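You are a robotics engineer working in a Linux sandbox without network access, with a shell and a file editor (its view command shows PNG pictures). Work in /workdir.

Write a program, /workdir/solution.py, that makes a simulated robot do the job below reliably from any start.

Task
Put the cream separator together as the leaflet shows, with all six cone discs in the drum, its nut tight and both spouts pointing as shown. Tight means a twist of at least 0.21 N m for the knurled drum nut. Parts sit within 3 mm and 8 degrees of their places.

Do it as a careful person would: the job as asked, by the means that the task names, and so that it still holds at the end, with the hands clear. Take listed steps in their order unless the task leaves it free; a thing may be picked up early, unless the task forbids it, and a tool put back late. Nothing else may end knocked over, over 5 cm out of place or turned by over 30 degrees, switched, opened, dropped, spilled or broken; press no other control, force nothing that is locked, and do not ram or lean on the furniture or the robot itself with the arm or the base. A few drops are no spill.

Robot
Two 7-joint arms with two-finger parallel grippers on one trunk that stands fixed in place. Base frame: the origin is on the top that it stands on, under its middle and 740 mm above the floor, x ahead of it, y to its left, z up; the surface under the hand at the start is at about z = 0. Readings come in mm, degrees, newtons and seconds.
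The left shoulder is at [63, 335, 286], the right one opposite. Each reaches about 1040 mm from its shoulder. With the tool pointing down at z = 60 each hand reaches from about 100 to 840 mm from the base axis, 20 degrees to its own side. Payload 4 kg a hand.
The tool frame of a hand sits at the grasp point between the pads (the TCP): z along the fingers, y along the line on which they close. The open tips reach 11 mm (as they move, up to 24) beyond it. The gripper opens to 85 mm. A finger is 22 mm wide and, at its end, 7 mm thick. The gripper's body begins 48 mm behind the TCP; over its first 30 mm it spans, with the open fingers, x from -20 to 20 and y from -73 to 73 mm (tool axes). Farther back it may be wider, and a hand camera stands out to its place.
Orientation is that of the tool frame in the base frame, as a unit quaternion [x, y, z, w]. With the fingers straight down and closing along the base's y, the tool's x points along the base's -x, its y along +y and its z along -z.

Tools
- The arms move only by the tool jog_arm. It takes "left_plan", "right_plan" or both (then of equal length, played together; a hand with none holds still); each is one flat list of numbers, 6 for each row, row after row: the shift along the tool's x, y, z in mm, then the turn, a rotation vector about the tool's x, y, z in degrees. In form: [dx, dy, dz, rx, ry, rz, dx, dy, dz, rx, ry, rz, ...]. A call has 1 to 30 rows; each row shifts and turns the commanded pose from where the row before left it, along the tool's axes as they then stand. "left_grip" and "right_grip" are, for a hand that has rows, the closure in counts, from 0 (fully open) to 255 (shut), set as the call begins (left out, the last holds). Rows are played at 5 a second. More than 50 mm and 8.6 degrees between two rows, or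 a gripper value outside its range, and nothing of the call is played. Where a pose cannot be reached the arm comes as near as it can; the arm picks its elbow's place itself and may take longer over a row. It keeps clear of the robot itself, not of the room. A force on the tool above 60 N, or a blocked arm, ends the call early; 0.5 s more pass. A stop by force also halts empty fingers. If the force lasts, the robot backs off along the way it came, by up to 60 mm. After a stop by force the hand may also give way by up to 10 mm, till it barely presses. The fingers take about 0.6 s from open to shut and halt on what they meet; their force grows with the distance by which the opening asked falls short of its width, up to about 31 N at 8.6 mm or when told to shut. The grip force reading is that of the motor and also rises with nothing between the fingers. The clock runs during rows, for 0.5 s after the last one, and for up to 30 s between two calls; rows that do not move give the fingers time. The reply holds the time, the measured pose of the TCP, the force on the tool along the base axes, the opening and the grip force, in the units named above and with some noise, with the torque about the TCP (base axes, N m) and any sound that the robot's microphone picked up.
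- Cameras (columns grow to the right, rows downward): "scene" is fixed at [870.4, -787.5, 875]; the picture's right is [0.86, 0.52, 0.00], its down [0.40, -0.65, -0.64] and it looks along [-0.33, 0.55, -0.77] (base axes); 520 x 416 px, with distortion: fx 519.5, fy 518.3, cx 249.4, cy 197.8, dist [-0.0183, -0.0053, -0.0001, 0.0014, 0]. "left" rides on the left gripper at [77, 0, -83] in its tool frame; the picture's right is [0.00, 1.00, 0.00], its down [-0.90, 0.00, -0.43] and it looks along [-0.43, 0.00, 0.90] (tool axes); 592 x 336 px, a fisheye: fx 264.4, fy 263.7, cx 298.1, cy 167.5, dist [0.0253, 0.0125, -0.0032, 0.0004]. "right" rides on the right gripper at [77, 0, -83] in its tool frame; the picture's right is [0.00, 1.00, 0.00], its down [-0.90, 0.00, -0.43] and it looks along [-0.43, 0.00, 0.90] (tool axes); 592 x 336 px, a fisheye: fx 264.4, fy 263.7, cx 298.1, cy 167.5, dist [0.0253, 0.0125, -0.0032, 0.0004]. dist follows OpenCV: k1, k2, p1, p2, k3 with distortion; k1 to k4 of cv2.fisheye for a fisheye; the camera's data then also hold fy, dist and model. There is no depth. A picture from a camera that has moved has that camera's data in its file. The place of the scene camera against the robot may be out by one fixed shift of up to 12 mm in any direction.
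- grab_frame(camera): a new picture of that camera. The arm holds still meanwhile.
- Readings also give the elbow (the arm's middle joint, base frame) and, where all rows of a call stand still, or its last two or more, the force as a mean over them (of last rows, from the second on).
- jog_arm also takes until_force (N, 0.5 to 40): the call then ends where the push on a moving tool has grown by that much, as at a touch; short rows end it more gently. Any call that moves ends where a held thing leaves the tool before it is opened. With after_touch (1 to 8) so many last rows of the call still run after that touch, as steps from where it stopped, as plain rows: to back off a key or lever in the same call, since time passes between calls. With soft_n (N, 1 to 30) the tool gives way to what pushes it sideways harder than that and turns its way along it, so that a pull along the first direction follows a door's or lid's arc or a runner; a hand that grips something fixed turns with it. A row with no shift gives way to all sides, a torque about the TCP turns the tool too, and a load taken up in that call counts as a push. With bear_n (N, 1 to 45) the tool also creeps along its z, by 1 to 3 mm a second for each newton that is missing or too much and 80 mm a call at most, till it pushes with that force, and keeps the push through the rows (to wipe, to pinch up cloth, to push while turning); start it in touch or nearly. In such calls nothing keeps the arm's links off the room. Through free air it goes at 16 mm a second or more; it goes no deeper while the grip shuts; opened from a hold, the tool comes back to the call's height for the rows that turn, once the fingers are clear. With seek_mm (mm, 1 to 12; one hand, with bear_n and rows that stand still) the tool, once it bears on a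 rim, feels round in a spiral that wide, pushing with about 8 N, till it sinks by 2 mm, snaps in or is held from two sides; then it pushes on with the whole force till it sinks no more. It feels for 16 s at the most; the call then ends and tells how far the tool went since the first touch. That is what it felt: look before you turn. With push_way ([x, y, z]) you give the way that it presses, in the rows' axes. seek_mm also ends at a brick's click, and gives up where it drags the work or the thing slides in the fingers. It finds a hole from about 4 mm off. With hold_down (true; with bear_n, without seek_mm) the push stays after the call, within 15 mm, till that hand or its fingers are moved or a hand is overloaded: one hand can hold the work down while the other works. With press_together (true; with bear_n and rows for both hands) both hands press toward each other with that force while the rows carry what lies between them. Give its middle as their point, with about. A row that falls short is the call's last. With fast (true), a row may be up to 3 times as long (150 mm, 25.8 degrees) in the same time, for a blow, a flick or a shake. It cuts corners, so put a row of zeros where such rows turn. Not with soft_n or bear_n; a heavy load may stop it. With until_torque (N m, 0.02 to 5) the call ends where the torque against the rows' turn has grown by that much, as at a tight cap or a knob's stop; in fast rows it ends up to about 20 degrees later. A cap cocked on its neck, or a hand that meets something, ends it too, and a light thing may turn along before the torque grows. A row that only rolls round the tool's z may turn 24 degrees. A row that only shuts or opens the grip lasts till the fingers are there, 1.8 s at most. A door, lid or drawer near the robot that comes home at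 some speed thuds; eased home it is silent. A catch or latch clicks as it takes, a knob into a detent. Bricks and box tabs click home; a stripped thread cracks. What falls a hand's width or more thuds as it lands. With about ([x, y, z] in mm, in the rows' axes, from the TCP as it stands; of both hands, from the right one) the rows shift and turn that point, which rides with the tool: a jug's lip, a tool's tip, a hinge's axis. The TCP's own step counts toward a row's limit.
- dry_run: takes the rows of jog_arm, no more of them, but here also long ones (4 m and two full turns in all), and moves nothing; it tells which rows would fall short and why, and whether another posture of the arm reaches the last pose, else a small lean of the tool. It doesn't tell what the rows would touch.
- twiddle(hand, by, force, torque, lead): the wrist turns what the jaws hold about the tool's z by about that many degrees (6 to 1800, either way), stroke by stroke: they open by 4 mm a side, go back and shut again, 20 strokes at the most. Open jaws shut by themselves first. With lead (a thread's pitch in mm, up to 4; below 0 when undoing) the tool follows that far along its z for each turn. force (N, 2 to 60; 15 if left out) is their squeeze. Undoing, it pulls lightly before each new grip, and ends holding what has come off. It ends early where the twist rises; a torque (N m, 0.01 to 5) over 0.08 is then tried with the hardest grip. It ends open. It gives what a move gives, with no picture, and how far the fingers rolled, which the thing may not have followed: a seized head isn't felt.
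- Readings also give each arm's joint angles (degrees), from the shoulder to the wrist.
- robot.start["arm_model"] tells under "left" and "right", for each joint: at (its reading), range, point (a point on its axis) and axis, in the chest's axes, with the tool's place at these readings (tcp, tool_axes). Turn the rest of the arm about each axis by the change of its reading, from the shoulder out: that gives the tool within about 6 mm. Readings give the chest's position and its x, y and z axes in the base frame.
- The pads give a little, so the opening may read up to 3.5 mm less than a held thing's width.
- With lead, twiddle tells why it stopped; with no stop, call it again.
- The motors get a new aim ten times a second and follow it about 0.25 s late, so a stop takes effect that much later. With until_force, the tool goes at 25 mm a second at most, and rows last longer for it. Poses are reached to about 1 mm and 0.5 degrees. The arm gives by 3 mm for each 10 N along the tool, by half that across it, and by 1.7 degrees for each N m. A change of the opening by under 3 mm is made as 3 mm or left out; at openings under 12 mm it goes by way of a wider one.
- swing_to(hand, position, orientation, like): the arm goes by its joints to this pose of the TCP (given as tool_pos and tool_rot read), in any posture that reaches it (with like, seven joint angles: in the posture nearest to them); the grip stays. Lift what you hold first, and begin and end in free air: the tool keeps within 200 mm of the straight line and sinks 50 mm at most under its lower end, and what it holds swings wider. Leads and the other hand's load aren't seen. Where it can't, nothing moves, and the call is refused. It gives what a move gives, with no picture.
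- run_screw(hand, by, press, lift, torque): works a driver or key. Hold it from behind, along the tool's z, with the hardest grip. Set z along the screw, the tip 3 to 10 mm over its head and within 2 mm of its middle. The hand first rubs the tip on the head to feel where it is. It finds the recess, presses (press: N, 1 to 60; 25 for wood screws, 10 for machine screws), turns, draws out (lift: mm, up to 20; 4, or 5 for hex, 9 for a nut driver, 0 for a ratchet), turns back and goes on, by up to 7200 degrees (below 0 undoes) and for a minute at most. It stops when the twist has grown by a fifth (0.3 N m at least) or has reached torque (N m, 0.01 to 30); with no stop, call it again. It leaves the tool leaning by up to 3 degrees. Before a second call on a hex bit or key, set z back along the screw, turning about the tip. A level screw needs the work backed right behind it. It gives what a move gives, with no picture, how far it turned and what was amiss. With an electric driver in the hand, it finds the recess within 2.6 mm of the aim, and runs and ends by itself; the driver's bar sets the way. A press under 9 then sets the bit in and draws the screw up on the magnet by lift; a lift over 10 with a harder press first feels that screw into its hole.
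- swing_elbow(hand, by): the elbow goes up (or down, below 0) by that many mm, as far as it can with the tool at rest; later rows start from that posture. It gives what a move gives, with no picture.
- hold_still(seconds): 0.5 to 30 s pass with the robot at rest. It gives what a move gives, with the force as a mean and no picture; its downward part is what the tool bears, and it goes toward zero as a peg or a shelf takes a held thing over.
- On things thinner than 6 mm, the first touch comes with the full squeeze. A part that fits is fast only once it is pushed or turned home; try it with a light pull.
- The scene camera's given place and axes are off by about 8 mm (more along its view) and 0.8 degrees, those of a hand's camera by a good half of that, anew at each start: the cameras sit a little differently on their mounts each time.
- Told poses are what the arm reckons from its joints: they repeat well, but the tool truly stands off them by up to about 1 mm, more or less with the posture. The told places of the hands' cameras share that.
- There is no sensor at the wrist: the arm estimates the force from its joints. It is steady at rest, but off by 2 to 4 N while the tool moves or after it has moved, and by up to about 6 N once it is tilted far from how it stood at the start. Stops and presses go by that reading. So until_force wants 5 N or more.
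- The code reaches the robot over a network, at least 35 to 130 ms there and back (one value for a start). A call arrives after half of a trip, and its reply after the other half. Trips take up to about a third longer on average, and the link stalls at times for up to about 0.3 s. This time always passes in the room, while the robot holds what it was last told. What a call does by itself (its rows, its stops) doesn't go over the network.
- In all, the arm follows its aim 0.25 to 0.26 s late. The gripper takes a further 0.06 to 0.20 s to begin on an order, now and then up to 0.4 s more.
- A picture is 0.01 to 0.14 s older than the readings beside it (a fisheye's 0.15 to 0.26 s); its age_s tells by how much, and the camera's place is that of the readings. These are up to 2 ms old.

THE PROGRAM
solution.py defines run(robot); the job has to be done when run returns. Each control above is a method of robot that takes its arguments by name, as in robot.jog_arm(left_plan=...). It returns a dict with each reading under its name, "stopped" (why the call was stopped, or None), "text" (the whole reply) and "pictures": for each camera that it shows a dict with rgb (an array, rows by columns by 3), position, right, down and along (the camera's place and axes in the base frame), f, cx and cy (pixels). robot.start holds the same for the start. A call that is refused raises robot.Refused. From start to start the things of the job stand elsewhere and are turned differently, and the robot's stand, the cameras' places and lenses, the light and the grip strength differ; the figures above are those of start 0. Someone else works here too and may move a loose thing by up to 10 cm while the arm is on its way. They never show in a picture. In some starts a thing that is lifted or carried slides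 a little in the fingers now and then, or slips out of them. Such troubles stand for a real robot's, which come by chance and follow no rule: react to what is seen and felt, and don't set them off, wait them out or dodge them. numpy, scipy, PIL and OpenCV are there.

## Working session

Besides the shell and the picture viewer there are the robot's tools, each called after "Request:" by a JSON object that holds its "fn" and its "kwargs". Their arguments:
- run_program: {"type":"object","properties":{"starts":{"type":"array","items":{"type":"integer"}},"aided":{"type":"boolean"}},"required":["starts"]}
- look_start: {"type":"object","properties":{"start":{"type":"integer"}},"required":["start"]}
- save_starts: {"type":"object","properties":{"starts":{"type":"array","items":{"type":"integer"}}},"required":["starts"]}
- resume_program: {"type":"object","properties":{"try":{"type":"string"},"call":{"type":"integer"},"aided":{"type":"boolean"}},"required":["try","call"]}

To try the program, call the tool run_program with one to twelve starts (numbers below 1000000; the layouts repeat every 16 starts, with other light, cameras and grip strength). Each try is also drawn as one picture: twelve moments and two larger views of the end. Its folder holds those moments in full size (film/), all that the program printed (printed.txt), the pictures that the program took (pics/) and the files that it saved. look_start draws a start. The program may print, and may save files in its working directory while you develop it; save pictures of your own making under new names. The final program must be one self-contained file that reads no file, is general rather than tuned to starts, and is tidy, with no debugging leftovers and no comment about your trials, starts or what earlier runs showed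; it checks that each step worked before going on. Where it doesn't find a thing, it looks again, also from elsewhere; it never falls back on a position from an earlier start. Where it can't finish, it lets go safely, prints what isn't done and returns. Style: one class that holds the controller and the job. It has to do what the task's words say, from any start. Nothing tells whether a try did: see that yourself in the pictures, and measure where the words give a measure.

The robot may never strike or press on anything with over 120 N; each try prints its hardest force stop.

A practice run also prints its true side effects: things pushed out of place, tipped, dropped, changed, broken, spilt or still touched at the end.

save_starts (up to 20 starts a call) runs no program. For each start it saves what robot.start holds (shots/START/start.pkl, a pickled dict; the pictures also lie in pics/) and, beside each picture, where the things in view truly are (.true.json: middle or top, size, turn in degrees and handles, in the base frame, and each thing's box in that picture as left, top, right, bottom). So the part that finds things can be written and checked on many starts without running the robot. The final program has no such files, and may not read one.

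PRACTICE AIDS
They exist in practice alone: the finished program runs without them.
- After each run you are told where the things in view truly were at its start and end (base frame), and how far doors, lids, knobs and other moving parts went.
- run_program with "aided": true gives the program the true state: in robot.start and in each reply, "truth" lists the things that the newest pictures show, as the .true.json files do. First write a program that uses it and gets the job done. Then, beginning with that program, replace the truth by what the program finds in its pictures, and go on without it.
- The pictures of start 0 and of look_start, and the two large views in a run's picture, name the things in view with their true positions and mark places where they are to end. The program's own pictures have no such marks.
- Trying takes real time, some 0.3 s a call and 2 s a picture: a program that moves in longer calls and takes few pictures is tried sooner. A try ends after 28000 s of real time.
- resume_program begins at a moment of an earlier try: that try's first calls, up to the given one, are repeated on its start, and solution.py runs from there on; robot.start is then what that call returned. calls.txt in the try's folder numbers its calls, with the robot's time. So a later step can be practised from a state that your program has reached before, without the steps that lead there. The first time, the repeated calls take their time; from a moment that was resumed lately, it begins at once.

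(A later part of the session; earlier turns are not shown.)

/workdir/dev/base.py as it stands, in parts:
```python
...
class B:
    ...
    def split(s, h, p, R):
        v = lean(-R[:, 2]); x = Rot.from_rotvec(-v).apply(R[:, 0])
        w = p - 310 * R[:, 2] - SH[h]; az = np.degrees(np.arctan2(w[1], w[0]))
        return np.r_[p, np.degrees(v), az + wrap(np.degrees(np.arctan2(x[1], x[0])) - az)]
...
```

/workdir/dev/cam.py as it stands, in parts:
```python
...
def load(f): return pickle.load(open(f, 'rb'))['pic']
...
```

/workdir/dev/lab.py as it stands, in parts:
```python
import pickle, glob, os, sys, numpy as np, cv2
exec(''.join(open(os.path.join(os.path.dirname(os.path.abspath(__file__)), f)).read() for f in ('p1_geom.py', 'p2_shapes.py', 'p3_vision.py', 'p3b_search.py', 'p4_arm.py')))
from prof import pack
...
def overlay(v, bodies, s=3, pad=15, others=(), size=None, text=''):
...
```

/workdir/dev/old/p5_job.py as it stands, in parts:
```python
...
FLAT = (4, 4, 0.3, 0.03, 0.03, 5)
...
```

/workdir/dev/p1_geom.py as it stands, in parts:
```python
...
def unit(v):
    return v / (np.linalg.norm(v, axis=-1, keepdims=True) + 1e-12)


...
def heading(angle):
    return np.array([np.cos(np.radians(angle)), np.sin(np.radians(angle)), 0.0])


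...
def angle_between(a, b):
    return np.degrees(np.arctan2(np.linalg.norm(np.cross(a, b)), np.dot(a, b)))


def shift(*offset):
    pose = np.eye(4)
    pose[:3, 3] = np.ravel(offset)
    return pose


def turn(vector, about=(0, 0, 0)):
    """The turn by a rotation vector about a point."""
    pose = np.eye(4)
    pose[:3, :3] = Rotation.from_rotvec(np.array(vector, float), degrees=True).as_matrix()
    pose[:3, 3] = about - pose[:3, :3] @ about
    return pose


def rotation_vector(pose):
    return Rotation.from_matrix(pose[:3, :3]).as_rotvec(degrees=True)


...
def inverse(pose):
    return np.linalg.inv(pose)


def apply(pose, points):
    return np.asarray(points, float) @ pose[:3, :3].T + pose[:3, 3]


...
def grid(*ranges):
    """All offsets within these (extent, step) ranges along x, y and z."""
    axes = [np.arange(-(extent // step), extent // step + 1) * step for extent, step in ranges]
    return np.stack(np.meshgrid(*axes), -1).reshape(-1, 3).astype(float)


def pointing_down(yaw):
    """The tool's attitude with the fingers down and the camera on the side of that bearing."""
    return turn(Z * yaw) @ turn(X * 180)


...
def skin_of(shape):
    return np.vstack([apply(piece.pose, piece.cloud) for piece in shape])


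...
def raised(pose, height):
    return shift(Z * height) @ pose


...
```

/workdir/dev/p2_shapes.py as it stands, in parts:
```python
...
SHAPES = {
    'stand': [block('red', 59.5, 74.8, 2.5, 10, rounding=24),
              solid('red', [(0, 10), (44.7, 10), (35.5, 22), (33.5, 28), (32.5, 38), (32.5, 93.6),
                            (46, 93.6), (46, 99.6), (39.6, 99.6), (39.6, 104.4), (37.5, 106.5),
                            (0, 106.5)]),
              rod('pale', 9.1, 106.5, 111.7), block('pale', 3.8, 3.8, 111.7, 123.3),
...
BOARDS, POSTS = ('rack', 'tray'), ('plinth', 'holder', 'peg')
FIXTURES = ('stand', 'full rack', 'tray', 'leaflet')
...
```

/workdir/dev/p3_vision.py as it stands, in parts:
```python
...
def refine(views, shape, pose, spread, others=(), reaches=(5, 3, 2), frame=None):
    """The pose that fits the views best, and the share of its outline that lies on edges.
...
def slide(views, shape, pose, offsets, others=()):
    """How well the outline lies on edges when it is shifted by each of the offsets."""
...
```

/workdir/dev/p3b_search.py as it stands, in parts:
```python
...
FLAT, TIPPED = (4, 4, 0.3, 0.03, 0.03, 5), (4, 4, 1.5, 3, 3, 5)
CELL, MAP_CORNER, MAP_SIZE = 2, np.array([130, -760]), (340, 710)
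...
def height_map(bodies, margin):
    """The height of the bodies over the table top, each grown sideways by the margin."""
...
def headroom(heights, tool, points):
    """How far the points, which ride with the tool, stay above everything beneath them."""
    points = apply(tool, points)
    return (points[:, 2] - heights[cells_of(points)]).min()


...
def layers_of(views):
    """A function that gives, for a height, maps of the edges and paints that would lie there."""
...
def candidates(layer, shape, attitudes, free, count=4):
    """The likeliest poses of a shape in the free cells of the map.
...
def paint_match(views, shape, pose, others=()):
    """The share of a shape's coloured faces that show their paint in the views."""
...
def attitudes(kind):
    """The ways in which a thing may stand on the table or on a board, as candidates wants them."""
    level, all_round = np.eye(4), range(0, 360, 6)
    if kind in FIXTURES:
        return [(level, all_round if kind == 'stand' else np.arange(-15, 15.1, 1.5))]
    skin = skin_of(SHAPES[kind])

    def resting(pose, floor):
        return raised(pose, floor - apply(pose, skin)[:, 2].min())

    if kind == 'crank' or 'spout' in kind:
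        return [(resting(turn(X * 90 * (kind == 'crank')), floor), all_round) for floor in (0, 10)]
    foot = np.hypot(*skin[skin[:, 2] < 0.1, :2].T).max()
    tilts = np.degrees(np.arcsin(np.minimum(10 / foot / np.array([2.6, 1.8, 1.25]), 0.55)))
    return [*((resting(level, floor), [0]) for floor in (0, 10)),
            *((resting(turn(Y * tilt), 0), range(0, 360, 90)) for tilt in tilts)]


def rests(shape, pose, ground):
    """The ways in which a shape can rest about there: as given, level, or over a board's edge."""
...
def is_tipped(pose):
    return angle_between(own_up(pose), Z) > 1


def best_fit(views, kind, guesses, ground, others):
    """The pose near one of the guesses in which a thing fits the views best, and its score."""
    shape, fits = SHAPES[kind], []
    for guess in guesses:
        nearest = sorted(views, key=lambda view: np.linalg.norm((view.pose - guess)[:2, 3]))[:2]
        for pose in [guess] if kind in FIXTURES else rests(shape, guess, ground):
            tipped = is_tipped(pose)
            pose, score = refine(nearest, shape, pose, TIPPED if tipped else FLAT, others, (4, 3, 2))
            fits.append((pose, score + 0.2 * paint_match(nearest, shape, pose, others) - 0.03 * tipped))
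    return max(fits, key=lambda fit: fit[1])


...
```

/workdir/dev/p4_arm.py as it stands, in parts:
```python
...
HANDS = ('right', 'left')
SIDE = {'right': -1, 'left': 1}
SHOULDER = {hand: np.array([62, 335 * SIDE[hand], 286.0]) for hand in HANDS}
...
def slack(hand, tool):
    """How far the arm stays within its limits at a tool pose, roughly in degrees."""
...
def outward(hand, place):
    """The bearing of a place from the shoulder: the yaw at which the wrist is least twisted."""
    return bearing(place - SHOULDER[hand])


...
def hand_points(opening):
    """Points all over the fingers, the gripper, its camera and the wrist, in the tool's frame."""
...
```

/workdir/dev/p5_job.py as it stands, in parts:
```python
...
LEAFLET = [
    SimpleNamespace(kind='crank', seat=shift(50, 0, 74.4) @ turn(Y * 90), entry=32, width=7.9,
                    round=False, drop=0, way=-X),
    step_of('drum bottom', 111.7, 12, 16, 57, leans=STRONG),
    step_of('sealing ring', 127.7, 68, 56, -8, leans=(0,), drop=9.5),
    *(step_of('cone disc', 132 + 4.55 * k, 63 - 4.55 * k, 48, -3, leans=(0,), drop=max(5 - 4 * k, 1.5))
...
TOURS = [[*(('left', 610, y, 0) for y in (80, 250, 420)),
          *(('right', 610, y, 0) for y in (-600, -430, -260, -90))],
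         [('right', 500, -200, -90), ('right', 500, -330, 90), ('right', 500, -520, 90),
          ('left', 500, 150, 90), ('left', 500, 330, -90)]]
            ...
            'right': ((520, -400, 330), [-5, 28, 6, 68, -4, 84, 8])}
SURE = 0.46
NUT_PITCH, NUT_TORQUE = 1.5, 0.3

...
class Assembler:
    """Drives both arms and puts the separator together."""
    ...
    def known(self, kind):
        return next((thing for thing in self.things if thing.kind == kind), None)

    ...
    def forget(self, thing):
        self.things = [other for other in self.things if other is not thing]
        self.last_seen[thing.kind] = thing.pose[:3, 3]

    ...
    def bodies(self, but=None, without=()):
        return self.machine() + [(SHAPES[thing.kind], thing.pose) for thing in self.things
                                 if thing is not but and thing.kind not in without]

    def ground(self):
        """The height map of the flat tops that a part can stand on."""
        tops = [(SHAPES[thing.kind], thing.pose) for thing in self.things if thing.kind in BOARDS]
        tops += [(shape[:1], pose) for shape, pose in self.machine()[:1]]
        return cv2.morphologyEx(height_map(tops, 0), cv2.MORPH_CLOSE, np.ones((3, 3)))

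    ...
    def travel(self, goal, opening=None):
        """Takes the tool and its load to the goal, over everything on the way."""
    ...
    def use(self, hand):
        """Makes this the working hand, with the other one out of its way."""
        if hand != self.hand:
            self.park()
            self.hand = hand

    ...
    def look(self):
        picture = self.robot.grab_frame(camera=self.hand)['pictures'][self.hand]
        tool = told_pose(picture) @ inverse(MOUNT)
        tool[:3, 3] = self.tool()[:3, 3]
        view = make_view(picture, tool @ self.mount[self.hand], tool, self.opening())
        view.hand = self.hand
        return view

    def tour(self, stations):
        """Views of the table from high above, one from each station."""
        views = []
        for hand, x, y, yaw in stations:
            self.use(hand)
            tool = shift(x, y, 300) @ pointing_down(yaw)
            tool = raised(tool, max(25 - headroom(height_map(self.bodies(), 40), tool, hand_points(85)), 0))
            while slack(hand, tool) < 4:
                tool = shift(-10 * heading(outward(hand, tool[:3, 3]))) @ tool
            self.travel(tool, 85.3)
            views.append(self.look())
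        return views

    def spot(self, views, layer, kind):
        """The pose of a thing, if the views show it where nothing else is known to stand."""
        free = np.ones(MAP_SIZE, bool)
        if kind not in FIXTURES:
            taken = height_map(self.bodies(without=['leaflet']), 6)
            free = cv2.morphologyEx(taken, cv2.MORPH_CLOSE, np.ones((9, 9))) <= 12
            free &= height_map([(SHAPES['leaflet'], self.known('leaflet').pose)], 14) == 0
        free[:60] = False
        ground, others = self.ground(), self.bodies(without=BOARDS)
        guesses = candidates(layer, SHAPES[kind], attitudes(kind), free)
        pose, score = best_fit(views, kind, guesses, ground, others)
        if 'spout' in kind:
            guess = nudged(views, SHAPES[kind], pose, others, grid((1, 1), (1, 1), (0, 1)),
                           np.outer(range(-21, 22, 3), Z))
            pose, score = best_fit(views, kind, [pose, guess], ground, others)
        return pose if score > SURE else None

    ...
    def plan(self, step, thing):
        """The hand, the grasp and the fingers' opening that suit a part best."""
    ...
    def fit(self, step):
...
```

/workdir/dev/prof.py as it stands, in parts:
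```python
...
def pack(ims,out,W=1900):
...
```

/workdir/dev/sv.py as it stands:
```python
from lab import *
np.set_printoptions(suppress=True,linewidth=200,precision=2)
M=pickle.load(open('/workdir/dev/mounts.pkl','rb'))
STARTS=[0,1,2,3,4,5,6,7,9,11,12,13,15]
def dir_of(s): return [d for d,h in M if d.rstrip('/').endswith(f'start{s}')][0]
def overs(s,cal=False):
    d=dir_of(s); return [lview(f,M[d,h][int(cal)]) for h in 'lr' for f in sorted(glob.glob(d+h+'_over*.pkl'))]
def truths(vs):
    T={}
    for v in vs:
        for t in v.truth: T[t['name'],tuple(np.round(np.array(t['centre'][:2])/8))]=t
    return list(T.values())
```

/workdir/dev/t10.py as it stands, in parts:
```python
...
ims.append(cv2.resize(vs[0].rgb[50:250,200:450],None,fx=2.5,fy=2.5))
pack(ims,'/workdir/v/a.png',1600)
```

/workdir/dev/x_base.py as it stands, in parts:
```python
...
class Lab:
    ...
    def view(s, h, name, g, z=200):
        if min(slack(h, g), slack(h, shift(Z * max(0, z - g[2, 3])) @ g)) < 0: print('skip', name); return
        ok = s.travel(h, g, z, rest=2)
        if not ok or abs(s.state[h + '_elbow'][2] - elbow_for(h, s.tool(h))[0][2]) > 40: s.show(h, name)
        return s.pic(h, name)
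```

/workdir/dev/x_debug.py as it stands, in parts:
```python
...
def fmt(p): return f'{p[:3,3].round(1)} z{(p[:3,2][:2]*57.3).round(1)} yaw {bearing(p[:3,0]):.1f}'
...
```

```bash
        print(f'  {tag} {h[0]} pos', L[h + '_tool_pos'], 'open', L[h + '_opening'], L[h + '_finger_force'], 'q', [int(x) for x in L[h + '_joint angles']], 'elb', round(L[h + '_elbow'][2] - elbow_for(h, s.tool(h))[0][2]), 'n', s.robot.n)
    def tru(s, name, near=None):
        T = [t for t in s.robot.last.get('truth') or [] if name in t['name'] and (name != 'float' or t['name'] == name)]
        if near is not None: T = sorted(T, key=lambda t: np.linalg.norm(np.array(t['centre']) - near))[:1]
        return [f"T{t['centre']} y{t['yaw']} t{t['tilt']} z{t['foot_top_z']}" for t in T]
    def calibrate_camera(s):
        r = super().calibrate_camera(); d = inverse(MOUNT) @ s.mount[s.hand]; print(f'  cal {s.hand} {r:.2f}', d[:3, 3], rotation_vector(d), fmt(s.stand), s.tru('stand')); return r
    def survey(s): s.tag = 'survey'; super().survey(); s.snap('survey')
    def plan(s, step, thing):
        p = super().plan(step, thing); t = thing.pose @ p.grasp; print(f'  plan {p.hand} merit {p.merit:.1f} wide {p.wide:.0f}', fmt(t)); return p
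    def locate(s, step, thing):
        try: r = super().locate(step, thing); print(f'  moved {r:.1f}', end=''); return r
        finally: print('  loc', s.pname, s.tru(step.kind, thing.pose[:3, 3]))
    def pick(s, step): super().pick(step); s.show('picked')
    def sight_load(s, view, step):
        a = s.load.held; r = super().sight_load(view, step); d = s.load.held @ inverse(a)
        print(f'  held {r:.2f} d', (s.load.held - a)[:3, 3].round(1), rotation_vector(d).round(1), 'open', s.opening(), s.pname, s.tru(step.kind, s.tool()[:3, 3]), (view.tool @ s.load.held)[:3, 3].round(1)); return r
    def sight_machine(s, view, others):
        b = s.stand; r = super().sight_machine(view, others); print(f'  stand {r:.2f} d', (s.stand - b)[:3, 3].round(1), f'yaw {bearing(s.stand[:3,0]):.1f}', s.tru('stand')); return r
    def push(s, goal, way, force):
        r = super().push(goal, way, force); print(f'  push short {r:.1f} off', (s.tool() - goal)[:3, 3].round(1), 'F', s.state[s.hand + '_force'], 'n', s.robot.n); return r
    def lift_ring(s, step):
        o = s.opening()
        try: super().lift_ring(step)
        finally: print('  ring', o, s.opening(), s.pname, s.tru('ring'))
    def check(s, step):
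        r = super().check(step); print(f'  check {r[1]:.2f}', fmt(r[0]), s.pname, s.tru(step.kind, (s.stand @ step.seat)[:3, 3] + 8 * Z)); return r
    def fit(s, step):
        s.tag = step.kind; print('--', len(s.fitted), step.kind); super().fit(step); s.snap(step.kind)
    def recover(s, step):
        s.show('trouble'); print('   ', s.tru(step.kind, s.tool()[:3, 3])); s.snap('trouble'); super().recover(step)
def guarded(f, b):
    out = sys.stdout; sys.stdout = open('log.txt', 'w'); msg = 'finished'
    try: f()
    except Exception as e: traceback.print_exc(file=sys.stdout); msg = repr(e)[:200]; b.snap('error')
    sys.stdout.close(); sys.stdout = out
    print(len(b.fitted), 'fitted;', msg, '; t', b.state['time'], [l.strip()[14:] for l in open('log.txt') if l.startswith('Trying')])
E
cat > r_all.py <<'E'
def run(robot):
    b = Dev(Spy(robot)); guarded(b.run, b)
E
./build.sh x_debug.py r_all.py
cat > t11.py <<'E'
"""offline: survey's detection + planning on stored overviews"""
import sys, time
from sv import *
exec(open('p5_job.py').read()); exec(open('x_debug.py').read())
for s in map(int,sys.argv[1:]):
    print('START',s); t0=time.time()
    vs=overs(s,True); T=truths(vs); b=Assembler(SimpleNamespace(start={})); L=layers_of(vs)
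    b.stand=b.spot(vs,L,'stand')
    for k in FIXTURES[1:]+LOOSE_PARTS:
        p=b.spot(vs,L,k); print('      ',[(t['centre'],t['tilt'],t['yaw']) for t in T if t['name']==k])
        if p is None: print('MISSING',k); continue
        for name, offset in [('rack', shift(0, 0, 0)), *ON_RACK] if k == 'full rack' else [(k, np.eye(4))]: b.remember(name, p @ offset)
    print('cpu',time.time()-t0)
    pickle.dump((b.stand,b.things),open(f'world{s}.pkl','wb'))
E
(python3 t11.py 0 1 2 3 4 5 > /tmp/a.txt 2>&1 &  python3 t11.py 6 7 9 11 12 15 > /tmp/b.txt 2>&1; wait); cat /tmp/a.txt /tmp/b.txt | python3 -c "
import sys,re
t=sys.stdin.read().replace('\n       ',' ')
for l in t.split('\n'):
    m=re.search(r' (0\.\d\d) ',l)
    if not m or float(m.group(1))<.6 or re.search(r'\], [1-9]',l) or 'leaflet' in l: print(l[:170])"
```

```text
START 0
  fit tray 0.58 [557.3 129.1  -0.1] z[-0.  0.] yaw -2.2 []
  fit leaflet 0.75 [ 336.9 -408.    -0. ] z[-0. -0.] yaw 3.0 []
  fit milk tank 0.68 [458.8 291.9   8.9] z[ 0.9 12. ] yaw 89.7 [([460.0, 302.0, 51.0], 12, -130.0)]
  fit crank 0.79 [476.9   7.1  20.7] z[ 2.5 57.2] yaw 177.5 [([452.0, 44.0, 21.0], 90, 87.0)]
  fit drum bottom 0.44 [ 412.  -549.5    1.8] z[ 0. -0.] yaw 0.0 [([411.0, -549.0, 42.0], 4, 146.0)]
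MISSING drum bottom
  fit drum nut 0.59 [ 405.  -145.1    0.1] z[-0. -0.] yaw -180.0 []
cpu 21.655855178833008
START 1
  fit leaflet 0.77 [ 329.2 -360.4   -0. ] z[0. 0.] yaw 0.4 []
  fit milk tank 0.43 [373.7 363.1   7.6] z[-10.7   5.4] yaw -0.1 [([367.0, 368.0, 50.0], 12, 2.0)]
MISSING milk tank
  fit crank 0.83 [449.4 115.8  20.7] z[-0.1 57.3] yaw -179.9 [([422.0, 150.0, 21.0], 90, 90.0)]
cpu 19.908288955688477
START 2
  fit tray 0.58 [535.2 128.7  -0.2] z[-0. -0.] yaw -9.6 []
  fit leaflet 0.72 [ 362.6 -410.9   -0. ] z[-0. -0.] yaw -0.8 []
  fit float chamber 0.73 [698.6 279.8   6.4] z[2.5 7.9] yaw 179.9 [([700.0, 283.0, 27.0], 8, 91.0)]
  fit crank 0.78 [441.3  18.2  20.7] z[ 9.5 56.5] yaw 170.5 [([421.0, 56.0, 21.0], 90, 80.0)]
  fit drum bottom 0.34 [ 372.5 -495.6    9.9] z[-0. -0.] yaw -180.0 [([496.0, -570.0, 44.0], 31, -130.0)]
MISSING drum bottom
cpu 20.14201331138611
START 3
  fit leaflet 0.77 [ 333.  -423.8   -0. ] z[-0. -0.] yaw 0.9 []
  fit float chamber 0.60 [606.2 357.5   6.3] z[-1.   8.1] yaw -0.1 [([606.0, 360.0, 27.0], 9, 111.0)]
  fit crank 0.75 [473.7  23.2  20.6] z[-11.4  56.2] yaw -168.5 [([442.0, 52.0, 21.0], 90, 101.0)]
cpu 19.840023517608643
START 4
  fit leaflet 0.79 [ 340.4 -361.8   -0. ] z[ 0. -0.] yaw -2.9 []
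  fit float chamber 0.57 [652.4 368.5  10. ] z[ 0. -0.] yaw 0.0 [([653.0, 369.0, 31.0], 0, -144.0)]
  fit crank 0.82 [447.8 114.8  20.7] z[ 1.7 57.3] yaw 178.3 [([423.0, 149.0, 21.0], 90, 88.0)]
cpu 20.27713394165039
START 5
  fit leaflet 0.72 [ 328.5 -357.2   -0. ] z[0. 0.] yaw -1.3 []
  fit milk tank 0.74 [490.4 389.6   8.8] z[ 0.  11.9] yaw 89.7 [([491.0, 398.0, 51.0], 12, 5.0)]
  fit float chamber 0.60 [630.7 435.5   0.1] z[-0.  0.] yaw 0.0 [([632.0, 433.0, 26.0], 7, 9.0)]
  fit crank 0.82 [458.1 104.7  20.7] z[-2.2 57.3] yaw -177.8 [([431.0, 138.0, 21.0], 90, 92.0)]
  fit drum bottom 0.53 [ 398.7 -428.5   10. ] z[ 0. -0.] yaw 0.0 [([401.0, -429.0, 52.0], 0, 8.0)]
cpu 19.352453231811523
START 6
  fit leaflet 0.73 [ 334.4 -422.3   -0. ] z[-0.  0.] yaw -7.6 []
  fit float chamber 0.64 [646.9 312.5   5.9] z[0.8 7.8] yaw -90.1 [([647.0, 316.0, 27.0], 8, 11.0)]
  fit crank 0.80 [453.6  -0.   20.7] z[-2.8 57.2] yaw -177.2 [([425.0, 33.0, 21.0], 90, 92.0)]
cpu 20.07119369506836
START 7
  fit leaflet 0.70 [ 336.6 -365.2   -0. ] z[ 0. -0.] yaw -2.3 []
  fit float chamber 0.65 [653.  435.9   5.7] z[ 0.5 12.1] yaw -89.9 [([654.0, 438.0, 27.0], 8, 12.0)]
  fit crank 0.80 [466.5 135.8  20.8] z[ 2.4 57.2] yaw 177.6 [([442.0, 171.0, 21.0], 90, 88.0)]
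cpu 19.368974685668945
START 9
  fit tray 0.58 [562.7 150.2  -0.2] z[-0.  0.] yaw -0.4 []
  fit leaflet 0.80 [ 337.4 -433.9   -0. ] z[-0. -0.] yaw -0.5 []
  fit milk tank 0.84 [558.7 325.8   6. ] z[0.3 8.8] yaw 89.9 [([560.0, 333.0, 49.0], 9, 172.0)]
  fit float chamber 0.69 [705.7 331.6   5.1] z[1.5 7.6] yaw 179.7 [([707.0, 335.0, 27.0], 8, 86.0)]
  fit crank 0.79 [486.4  26.1  20.7] z[ 0.3 57.3] yaw 179.7 [([461.0, 61.0, 21.0], 90, 89.0)]
  fit drum nut 0.30 [ 355.3 -359.     0. ] z[ 0. -0.] yaw -0.0 []
MISSING drum nut
cpu 19.22926354408264
START 11
  fit leaflet 0.80 [ 355.2 -387.9   -0. ] z[ 0. -0.] yaw -2.3 []
  fit milk tank 0.78 [509.2 411.6   6.3] z[-0.3  7.8] yaw 90.0 [([509.0, 418.0, 48.0], 8, 122.0)]
  fit crank 0.81 [482.5 104.8  20.7] z[-2.7 57.2] yaw -177.3 [([453.0, 138.0, 21.0], 90, 93.0)]
cpu 19.752906560897827
START 12
  fit tray 0.58 [530.8 343.1  -0.1] z[0. 0.] yaw -0.1 []
  fit leaflet 0.71 [ 338.  -223.6   -0. ] z[0. 0.] yaw 7.8 []
  fit float chamber 0.71 [677.3 489.6   6.3] z[5.7 6.6] yaw -90.0 [([680.0, 492.0, 28.0], 9, -143.0)]
  fit crank 0.72 [455.8 217.7  20.7] z[ 0.4 57.3] yaw 179.6 [([430.0, 251.0, 21.0], 90, 90.0)]
cpu 20.83085584640503
START 15
  fit leaflet 0.77 [ 346.2 -350.6   -0. ] z[0. 0.] yaw -3.0 []
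  fit milk tank 0.81 [487.5 406.5   5.1] z[0.  7.6] yaw 90.0 [([487.0, 412.0, 48.0], 8, -103.0)]
  fit crank 0.86 [471.   98.1  20.7] z[-1.5 57.3] yaw -178.5 [([441.0, 132.0, 21.0], 90, 91.0)]
cpu 20.046212434768677
```

```bash
cd /workdir/dev; cat > t12.py <<'E'
import sys, time
from sv import *
exec(open('p5_job.py').read())
ims=[]
for a in sys.argv[1:]:
    s,k=a.split(':'); s=int(s); k=k.replace('_',' ')
    vs=overs(s,True); T=truths(vs); b=Assembler(SimpleNamespace(start={})); L=layers_of(vs)
    b.stand,b.things=pickle.load(open(f'world{s}.pkl','rb')); b.things=[t for t in b.things if t.kind!=k]
    print(s,[(t['centre'],t['tilt'],t['size']) for t in T if t['name']==k])
    taken = height_map(b.bodies(without=['leaflet']), 6)
    free = cv2.morphologyEx(taken, cv2.MORPH_CLOSE, np.ones((9, 9))) <= 12
    free &= height_map([(SHAPES['leaflet'], b.known('leaflet').pose)], 14) == 0; free[:60]=False
    g=b.ground(); oth=b.bodies(without=BOARDS); sh=SHAPES[k]
    c0=np.array([t['centre'] for t in T if t['name']==k][0])
    for c in candidates(L,sh,attitudes(k),free):
        print('cand',fmt(c))
        if np.linalg.norm(c[:2,3]-c0[:2])>40: continue
        near=sorted(vs,key=lambda v:np.linalg.norm((v.pose-c)[:2,3]))[:2]
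        for p in rests(sh,c,g):
            q,e=refine(near,sh,p,TIPPED if is_tipped(p) else FLAT,oth,(4,3,2)); print('    ',fmt(p),'->',fmt(q),round(e,2),round(paint_match(near,sh,q,oth),2))
            ims+= [overlay(v,[(sh,q)],size=230,text=f'{s} {e:.2f}') for v in near[:2]]
pack(ims,'/workdir/v/a.png')
E
python3 t12.py 0:drum_bottom 2:drum_bottom 5:drum_bottom
```

```text
0 [([411.0, -549.0, 42.0], 4, [58.0, 58.0, 83.0])]
cand [ 410. -550.    0.] tilt 0.0 yaw 0.0
     [ 410. -550.    0.] tilt 0.0 yaw 0.0 -> [ 410.78 -549.63    0.04] tilt 0.0 yaw 0.0 0.35 0.33
     [ 410.   -550.      1.78] tilt 0.0 yaw 0.0 -> [ 412.01 -549.46    1.81] tilt 0.0 yaw 0.0 0.37 0.33
     [ 410.56 -532.92   10.05] tilt 34.0 yaw -0.3 -> [ 411.28 -526.89    9.83] tilt 33.8 yaw -2.7 0.19 0.3
cand [ 358.   -494.      3.85] tilt 14.9 yaw 180.0
cand [ 348.  -308.     8.7] tilt 32.2 yaw 180.0
cand [ 362.  -542.     8.7] tilt 32.2 yaw 180.0
2 [([496.0, -570.0, 44.0], 31, [58.0, 58.0, 83.0])]
cand [ 376.   -496.      3.85] tilt 14.9 yaw 180.0
cand [ 490.   -552.      5.56] tilt 21.7 yaw 0.0
     [ 490.   -552.      5.56] tilt 21.7 yaw 0.0 -> [ 488.98 -555.08    5.61] tilt 22.6 yaw 0.9 0.29 0.35
     [ 501.98 -552.      9.91] tilt 0.0 yaw 0.0 -> [ 497.63 -551.9     9.92] tilt 0.0 yaw 0.0 0.23 0.39
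cand [ 388.  -494.     8.7] tilt 32.2 yaw 180.0
cand [ 380.   -420.      3.85] tilt 14.9 yaw 180.0
5 [([401.0, -429.0, 52.0], 0, [58.0, 58.0, 83.0])]
cand [ 400. -430.   10.] tilt 0.0 yaw 0.0
     [ 400. -430.   10.] tilt 0.0 yaw 0.0 -> [ 398.66 -428.46   10.03] tilt 0.0 yaw 0.0 0.46 0.34
cand [ 388. -426.    0.] tilt 0.0 yaw 0.0
     [ 388. -426.    0.] tilt 0.0 yaw 0.0 -> [ 389.88 -425.66    0.03] tilt 0.0 yaw -0.0 0.32 0.38
     [ 388.   -426.      9.58] tilt 0.0 yaw 0.0 -> [ 397.78 -428.34    9.59] tilt 0.0 yaw 0.0 0.45 0.36
cand [632.   434.     3.85] tilt 14.9 yaw -90.0
cand [ 390.   -406.      3.85] tilt 14.9 yaw -90.0
     [ 390.   -406.      3.85] tilt 14.9 yaw -90.0 -> [ 391.18 -405.89    3.59] tilt 14.8 yaw -90.1 0.2 0.32
     [ 390.   -414.29    9.58] tilt 0.0 yaw -90.0 -> [ 390.28 -414.03    9.57] tilt 0.0 yaw -90.0 0.15 0.35
```

View /workdir/v/a.png

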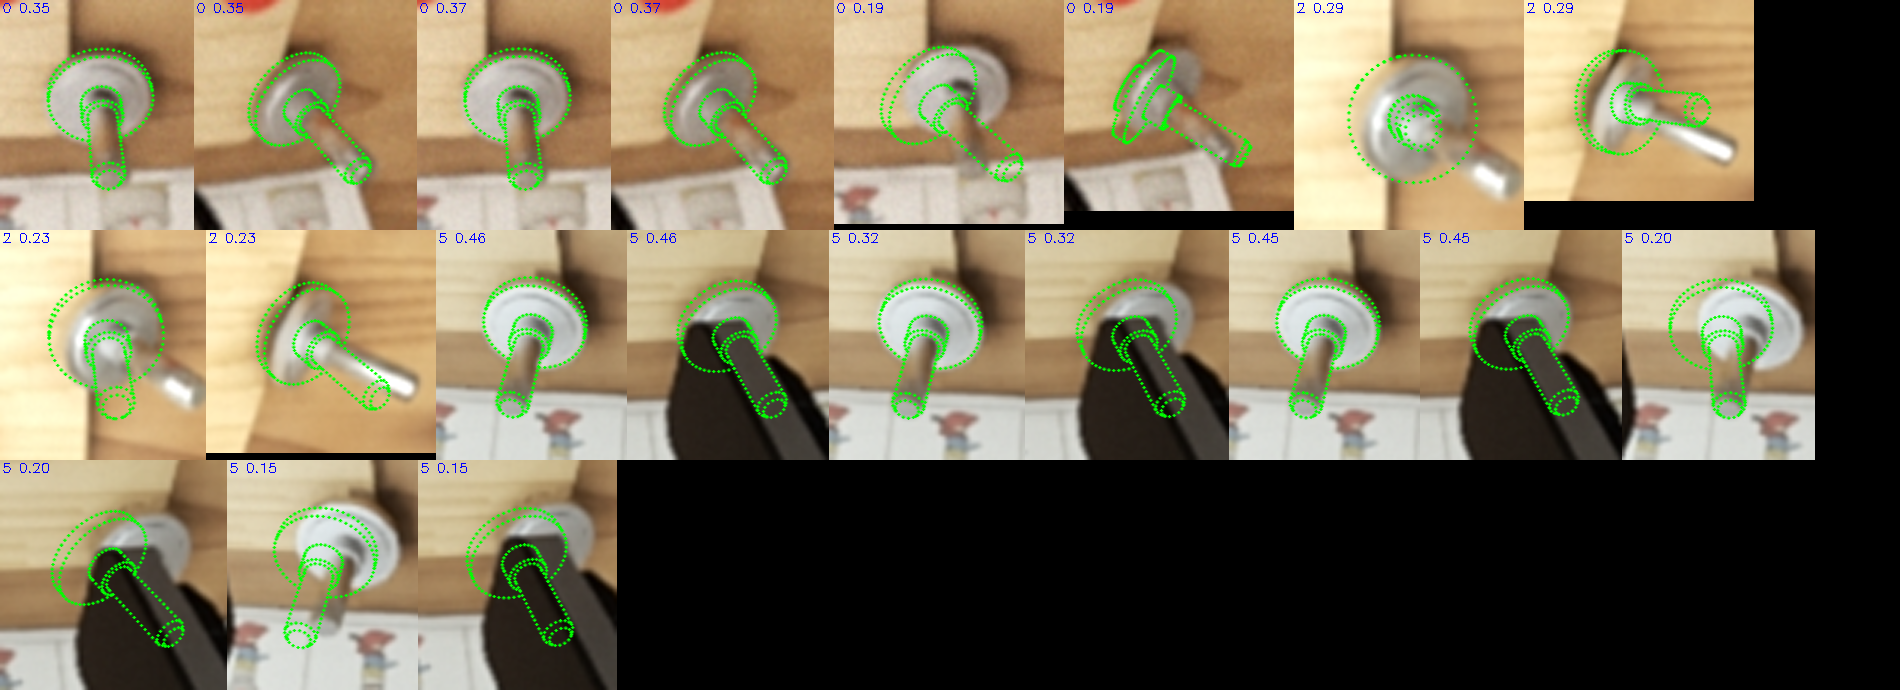

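```bash
cd /workdir/dev; python3 - <<'E'
s=open('p3b_search.py').read()
s=s.replace("range(0, 360, 90)) for tilt in tilts)]","range(0, 360, 45)) for tilt in tilts)]")
s=s.replace("""        nearest = sorted(views, key=lambda view: np.linalg.norm((view.pose - guess)[:2, 3]))[:2]
""","""        nearest = nearest_views(views, guess)
""")
s=s.replace("def best_fit(",'''def nearest_views(views, pose):
    return sorted(views, key=lambda view: np.linalg.norm((view.pose - pose)[:2, 3]))[:2]


def other_attitudes(views, kind, guess, others):
    """The three likeliest poses of a thing about where a guess has it, in whatever attitude."""
    shape, offsets = SHAPES[kind], grid((15, 1.5), (15, 1.5), (0, 1))
    middle = skin_of(shape).mean(0)
    poses = [turn(Z * yaw) @ rest for rest, yaws in attitudes(kind) for yaw in yaws]
    poses = [shift((apply(guess, middle) - apply(pose, middle)) * (1, 1, 0)) @ pose for pose in poses]
    poses = sorted(poses, key=lambda pose: np.linalg.norm(apply(pose, middle * 2) - apply(guess, middle * 2)))[:26]
    scores = np.array([slide(nearest_views(views, guess), shape, pose, offsets, others) for pose in poses])
    return [shift(offsets[scores[k].argmax()]) @ poses[k] for k in np.argsort(-scores.max(1))[:3]]


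def best_fit(''')
s=s.replace("poses = sorted(poses, key=lambda pose: np.linalg.norm(apply(pose, middle * 2) - apply(guess, middle * 2)))[:26]","poses = sorted(poses, key=lambda pose: np.linalg.norm(rotation_vector(inverse(guess) @ pose)))[:26]")
open('p3b_search.py','w').write(s)
s=open('p5_job.py').read()
a=s.index("    def spot("); b=s.index("    def calibrate_camera")
s=s[:a]+'''    def sightings(self, views, layer, kind):
        """Where the views may show a thing, with the scores, the likeliest first."""
        free = np.ones(MAP_SIZE, bool)
        if kind not in FIXTURES:
            taken = height_map(self.bodies(without=['leaflet']), 6)
            free = cv2.morphologyEx(taken, cv2.MORPH_CLOSE, np.ones((9, 9))) <= 12
            free &= height_map([(SHAPES['leaflet'], self.known('leaflet').pose)], 14) == 0
        free[:60] = False
        ground, others, fits = self.ground(), self.bodies(without=BOARDS), []
        for guess in candidates(layer, SHAPES[kind], attitudes(kind), free):
            guesses = [guess] if kind in FIXTURES else other_attitudes(views, kind, guess, others)
            fits.append(best_fit(views, kind, guesses, ground, others))
            if fits[-1][1] > CLEAR:
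                break
        return sorted(fits, key=lambda fit: -fit[1])

    def look_closer(self, kind, guess):
        """Fits a thing to two views from low over the place where it seems to be."""
        place = guess[:3, 3] * (1, 1, 0) + 150 * Z
        hand = max(HANDS, key=lambda hand: min(slack(hand, shift(place) @ pointing_down(0)), 10)
                   + SIDE[hand] * (place[1] - self.stand[1, 3]) / 100)
        views = [self.view_from(hand, shift(place) @ pointing_down(outward(hand, place) + turned))
                 for turned in (-45, 45)]
        others = self.bodies(without=BOARDS)
        return best_fit(views, kind, other_attitudes(views, kind, guess, others), self.ground(), others)

    def spot(self, views, layer, kind):
        """The pose of a thing if the views show it; doubtful sightings get a closer look."""
        for pose, score in self.sightings(views, layer, kind):
            if 0.3 < score < 0.55 and kind not in FIXTURES:
                pose, score = self.look_closer(kind, pose)
            if score > SURE:
                return pose
        return None

    def search(self, kind):
        """Looks for a thing: first about where it was last, then all over, then from elsewhere."""
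        tours = TOURS
        if kind in self.last_seen:
            y = self.last_seen[kind][1]
            tours = [sorted(TOURS[0], key=lambda station: abs(station[2] - y))[:2], *TOURS]
        for stations in tours:
            views = self.tour(stations)
            pose = self.spot(views, layers_of(views), kind)
            if pose is not None:
                return pose
        raise LookupError(f'the {kind} is nowhere to be seen')

'''+s[b:]
a=s.index("    def tour("); b=s.index("    def sightings")
s=s[:a]+'''    def view_from(self, hand, tool):
        """A view from about this pose: higher or nearer where the things or the reach ask for it."""
        self.use(hand)
        heights, points = height_map(self.bodies(), 20), hand_points(85)
        for _ in range(30):
            tool = raised(tool, max(25 - headroom(heights, tool, points), 0))
            if slack(hand, tool) > 3:
                self.travel(tool, 85.3)
                break
            toward = SHOULDER[hand] + 480 * heading(outward(hand, tool[:3, 3])) - tool[:3, 3]
            tool = shift(10 * unit(toward * (1, 1, 0))) @ tool
        return self.look()

    def tour(self, stations):
        return [self.view_from(hand, shift(x, y, 300) @ pointing_down(yaw)) for hand, x, y, yaw in stations]

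'''+s[b:]
s=s.replace("SURE = 0.46\n","SURE, CLEAR = 0.46, 0.6\n")
open('p5_job.py','w').write(s)
s=open('t11.py').read()
s=s.replace("b.stand=b.spot(vs,L,'stand')","b.spot=lambda *a:b.sightings(*a)[0][0]; b.stand=b.spot(vs,L,'stand')")
open('t11.py','w').write(s)
E
(python3 t11.py 0 1 2 3 4 5 > /tmp/a.txt 2>&1 &  python3 t11.py 6 7 9 11 12 15 > /tmp/b.txt 2>&1; wait); cat /tmp/a.txt /tmp/b.txt | python3 -c "
import sys,re
t=sys.stdin.read().replace('\n       ',' ')
for l in t.split('\n'):
    m=re.search(r' (0\.\d\d) ',l)
    if not m or (float(m.group(1))<.6 or re.search(r'\], [1-9]',l) or 'cream' in l) and not re.search('tray|crank',l): print(l[:170])"
```

```text
START 0
  fit cream spout 0.62 [554.   49.1   9.9] z[-0.  0.] yaw 88.9 [([558.0, 73.0, 31.0], 0, 137.0)]
  fit milk tank 0.68 [458.9 291.9   8.9] z[ 0.9 12. ] yaw 89.7 [([460.0, 302.0, 51.0], 12, -130.0)]
  fit drum bottom 0.49 [ 411.7 -547.3    1.8] z[ 0.1 -4.3] yaw 0.0
  fit drum bottom 0.28 [ 350.5 -515.4    8.8] z[21.5 21.8] yaw 45.1
  fit drum bottom 0.25 [ 319.3 -314.9    0. ] z[-0.  0.] yaw -45.0
  fit drum bottom 0.43 [ 340.4 -540.9    5.7] z[-20.7  -1.6] yaw -179.2 [([411.0, -549.0, 42.0], 4, 146.0)]
cpu 28.715911865234375
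START 1
  fit leaflet 0.26 [ 750.7 -109.5    0. ] z[-0.  0.] yaw -0.7
  fit cream spout 0.71 [524.1 160.9  10. ] z[-0. -0.] yaw 91.2 [([526.0, 184.0, 31.0], 0, 140.0)]
  fit milk tank 0.49 [373.4 362.7   7.5] z[-9.7  5.9] yaw 135.8
  fit milk tank 0.49 [372.6 363.5   6.9] z[-9.5  5.5] yaw 134.3
  fit milk tank 0.30 [ 358.6 -487.9    5.4] z[-7.2  0.8] yaw 179.8
  fit milk tank 0.29 [ 358.8 -497.9    5.9] z[-7.   5.4] yaw 135.2 [([367.0, 368.0, 50.0], 12, 2.0)]
cpu 31.106939792633057
START 2
  fit cream spout 0.62 [522.8  49.6   9.9] z[0. 0.] yaw 81.9 [([529.0, 72.0, 31.0], 0, 130.0)]
  fit float chamber 0.73 [698.5 279.9   6.4] z[2.4 7.9] yaw 90.0 [([700.0, 283.0, 27.0], 8, 91.0)]
  fit drum bottom 0.38 [ 352.2 -494.5    0. ] z[-0.  0.] yaw -0.0
  fit drum bottom 0.46 [ 494.8 -548.1    8.5] z[  0.5 -29.7] yaw -89.7
  fit drum bottom 0.39 [ 352.6 -494.3    0. ] z[-0.  0.] yaw -0.0
  fit drum bottom 0.32 [ 375.1 -410.8    3.8] z[-10.8  -9.3] yaw -135.5 [([496.0, -570.0, 44.0], 31, -130.0)]
cpu 28.32341766357422
START 3
  fit cream spout 0.62 [539.3  80.8   9.9] z[-0.  0.] yaw 101.8 [([538.0, 104.0, 31.0], 0, 151.0)]
  fit float chamber 0.59 [606.6 357.    7.5] z[-4.3 12.1] yaw 136.4
  fit float chamber 0.60 [606.1 357.5   6.3] z[-1.   8.1] yaw 135.1 [([606.0, 360.0, 27.0], 9, 111.0)]
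  fit drum nut 0.23 [ 387.9 -338.5    9.9] z[ 0. -0.] yaw -45.0
cpu 27.34783673286438
START 4
  fit cream spout 0.66 [524.2 157.6  10.1] z[-0. -0.] yaw 89.6 [([527.0, 180.0, 31.0], 0, 138.0)]
  fit float chamber 0.57 [652.3 368.5  10. ] z[ 0. -0.] yaw 0.0
  fit float chamber 0.58 [652.4 368.5  10. ] z[ 0. -0.] yaw -135.0
  fit float chamber 0.58 [652.4 368.5  10. ] z[ 0. -0.] yaw -135.0
  fit float chamber 0.51 [652.9 374.4   3.6] z[-0.9 -1.6] yaw -135.0 [([653.0, 369.0, 31.0], 0, -144.0)]
cpu 27.43006658554077
START 5
  fit leaflet 0.28 [ 745.5 -389.8   -0.1] z[ 0. -0.] yaw -0.0
  fit cream spout 0.68 [531.3 152.6  10. ] z[ 0. -0.] yaw 93.6 [([533.0, 175.0, 31.0], 0, 142.0)]
  fit milk tank 0.74 [490.4 389.6   8.8] z[ 0.  11.9] yaw 89.7 [([491.0, 398.0, 51.0], 12, 5.0)]
  fit float chamber 0.65 [631.2 431.    5.6] z[-1.5 11. ] yaw 135.9 [([632.0, 433.0, 26.0], 7, 9.0)]
  fit drum bottom 0.53 [ 398.1 -428.5    9.6] z[ 0. -0.] yaw -135.0
  fit drum bottom 0.53 [ 398.  -428.5    9.6] z[ 0. -0.] yaw -135.0
  fit drum bottom 0.53 [ 398.5 -428.5   10. ] z[ 0. -0.] yaw 0.0
  fit drum bottom 0.53 [ 398.1 -428.5    9.6] z[ 0. -0.] yaw -135.0 [([401.0, -429.0, 52.0], 0, 8.0)]
cpu 25.451966762542725
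START 6
  fit cream spout 0.66 [526.3  47.7  10. ] z[-0.  0.] yaw 93.8 [([527.0, 71.0, 31.0], 0, 142.0)]
  fit float chamber 0.64 [646.9 312.5   5.9] z[0.8 7.9] yaw 44.5 [([647.0, 316.0, 27.0], 8, 11.0)]
cpu 21.489137887954712
START 7
  fit leaflet 0.25 [ 747.  -351.8    0. ] z[-0.  0.] yaw -0.7
  fit cream spout 0.67 [543.6 178.2  10. ] z[0. 0.] yaw 89.4 [([547.0, 201.0, 31.0], 0, 138.0)]
  fit float chamber 0.64 [653.  435.8   5.8] z[ 0.5 12.1] yaw 44.4 [([654.0, 438.0, 27.0], 8, 12.0)]
cpu 24.260091543197632
START 9
  fit leaflet 0.31 [748.9 -71.9  -0.3] z[0. 0.] yaw 0.4
  fit cream spout 0.68 [562.1  70.2  10. ] z[0. 0.] yaw 91.0 [([566.0, 94.0, 31.0], 0, 139.0)]
  fit milk tank 0.84 [558.7 325.8   6. ] z[0.3 8.8] yaw 89.9 [([560.0, 333.0, 49.0], 9, 172.0)]
  fit float chamber 0.68 [705.7 331.6   5.1] z[1.4 7.6] yaw 89.8 [([707.0, 335.0, 27.0], 8, 86.0)]
  fit drum nut 0.29 [ 479.9 -166.1    3.8] z[-11.  11.] yaw 135.0
  fit drum nut 0.35 [ 361.3 -358.7    7.5] z[-31.9   0.6] yaw 179.6
  fit drum nut 0.30 [ 479.4 -307.5    7.7] z[31.2  0.4] yaw 0.3
  fit drum nut 0.34 [ 363.2 -358.1    7.8] z[-31.4  -0.5] yaw -179.7 []
cpu 28.155527591705322
START 11
  fit cream spout 0.66 [555.3 153.3  10. ] z[0. 0.] yaw 94.3 [([556.0, 177.0, 31.0], 0, 143.0)]
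  fit milk tank 0.78 [509.4 411.4   6.7] z[-0.3  7.9] yaw 90.1 [([509.0, 418.0, 48.0], 8, 122.0)]
cpu 23.29965567588806
START 12
  fit cream spout 0.69 [531.5 262.5  10. ] z[-0.  0.] yaw 91.3 [([534.0, 285.0, 31.0], 0, 140.0)]
  fit float chamber 0.71 [677.4 490.    5.7] z[5.6 6.3] yaw 45.1 [([680.0, 492.0, 28.0], 9, -143.0)]
cpu 22.90516471862793
START 15
  fit cream spout 0.73 [544.8 144.9  10. ] z[-0.  0.] yaw 90.2 [([545.0, 169.0, 31.0], 0, 141.0)]
  fit milk tank 0.81 [487.4 406.6   5. ] z[0.1 7.6] yaw 90.0 [([487.0, 412.0, 48.0], 8, -103.0)]
cpu 22.870271682739258
```

```bash
cd /workdir/dev; cat > t13.py <<'E'
"""offline: planning on stored worlds"""
import sys, time
from sv import *
exec(open('p5_job.py').read())
for s in map(int,sys.argv[1:]):
    b=Assembler(SimpleNamespace(start={})); b.stand,b.things=pickle.load(open(f'world{s}.pkl','rb')); t0=time.time(); out=[]
    for st in LEAFLET:
        th=b.known(st.kind)
        try:
            p=b.plan(st,th); t=th.pose@p.grasp; lean=angle_between(p.grasp[:3,2],-Z)
            out.append(f"{st.kind.split()[-1][:4] if 'spout' not in st.kind else st.kind[:4]}:{p.hand[0]}{p.merit:.0f}"+(f"/l{lean:.0f}" if lean>1 and st.kind not in('crank','milk tank') else '')+(f"/w{p.wide-st.width:.0f}" if p.wide<min(st.width+17,85) else ''))
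            b.hand=p.hand
        except LookupError as e: out.append(st.kind.upper()+'!!!')
        b.forget(th); b.fitted.append(st)
    print(s,b.stand[:2,3].round(),' '.join(out),round(time.time()-t0))
E
(python3 t13.py 0 1 2 3 4 5 > /tmp/a.txt 2>&1 &  python3 t13.py 6 7 9 11 12 15 > /tmp/b.txt 2>&1; wait); cat /tmp/a.txt /tmp/b.txt
```

```text
0 [ 527. -191.] cran:l53 bott:r53 ring:r53 disc:r53 disc:r53 disc:r53 disc:r53 disc:r53 disc:r53 hood:r53 DRUM NUT!!! skim:r45/l10 crea:r53 cham:l41/l10 floa:r53 tank:l52 tap:r53 4
1 [551. -85.] cran:l53 bott:r53 ring:r53 disc:r53 disc:r53 disc:r53 disc:r53 disc:r53 disc:r53 hood:r48/l8 nut:r53 skim:l49/l5 crea:r53 cham:l50 floa:r53 tank:l52 tap:r53 4
2 [ 520. -186.] cran:l53 bott:r53 ring:r53 disc:r53 disc:r53 disc:r53 disc:r53 disc:r53 disc:r53 hood:r53 nut:r35 skim:r50/l5 crea:r53 cham:l45/l10 floa:r53 tank:r53 tap:r53 4
3 [ 510. -192.] cran:l52 bott:r53 ring:r53 disc:r53 disc:r53 disc:r53 disc:r53 disc:r53 disc:r53 hood:r53 nut:r53 skim:r46/l10 crea:r53 cham:l46/l10 floa:r53 tank:r53 tap:r51 4
4 [519. -86.] cran:l53 bott:r53 ring:r53 disc:r53 disc:r53 disc:r53 disc:r53 disc:r53 disc:r53 hood:r53 nut:r53 skim:l53 crea:l53 cham:l53 floa:r52 tank:l52 tap:r53 4
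5 [509. -90.] cran:l53 bott:r53 ring:r53 disc:r53 disc:r53 disc:r53 disc:r53 disc:r53 disc:r53 hood:r53 nut:r53 skim:l53 crea:l53 cham:l53 floa:r53 tank:l53 tap:r53 4
6 [ 521. -182.] cran:l52 bott:r53 ring:r53 disc:r53 disc:r53 disc:r53 disc:r53 disc:r53 disc:r53 hood:r53 DRUM NUT!!! skim:r50/l5 crea:r53 cham:l46/l10 floa:r53 tank:r53 tap:r53 4
7 [523. -87.] cran:l48 bott:r53 ring:r53 disc:r53 disc:r53 disc:r53 disc:r53 disc:r53 disc:r53 hood:r53 nut:r53 skim:l53 crea:l53 cham:l53 floa:r53 tank:l52 tap:r53 4
9 [ 517. -186.] cran:l53 bott:r53 ring:r53 disc:r53 disc:r53 disc:r53 disc:r53 disc:r53 disc:r53 hood:r53 DRUM NUT!!! skim:r42/l10 crea:r53 cham:l46/l10 floa:r53 tank:l52 tap:r53 4
11 [521. -86.] cran:l53 bott:r53 ring:r52 disc:r53 disc:r53 disc:r53 disc:r53 disc:r53 disc:r53 hood:r53 nut:r53 skim:r53 crea:r53 cham:l53 floa:r53 tank:l52 tap:r53 4
12 [528.  16.] cran:l46 bott:r53 ring:r53 disc:r53 disc:r53 disc:r53 disc:r53 disc:r53 disc:r53 hood:r53 nut:r53 skim:l53 crea:l53 cham:l53 floa:r53 tank:l53 tap:l51 4
15 [530. -89.] cran:l53 bott:r53 ring:r52 disc:r53 disc:r53 disc:r53 disc:r53 disc:r53 disc:r53 hood:r53 nut:r53 skim:l52 crea:l53 cham:l53 floa:r53 tank:l52 tap:r53 4
```

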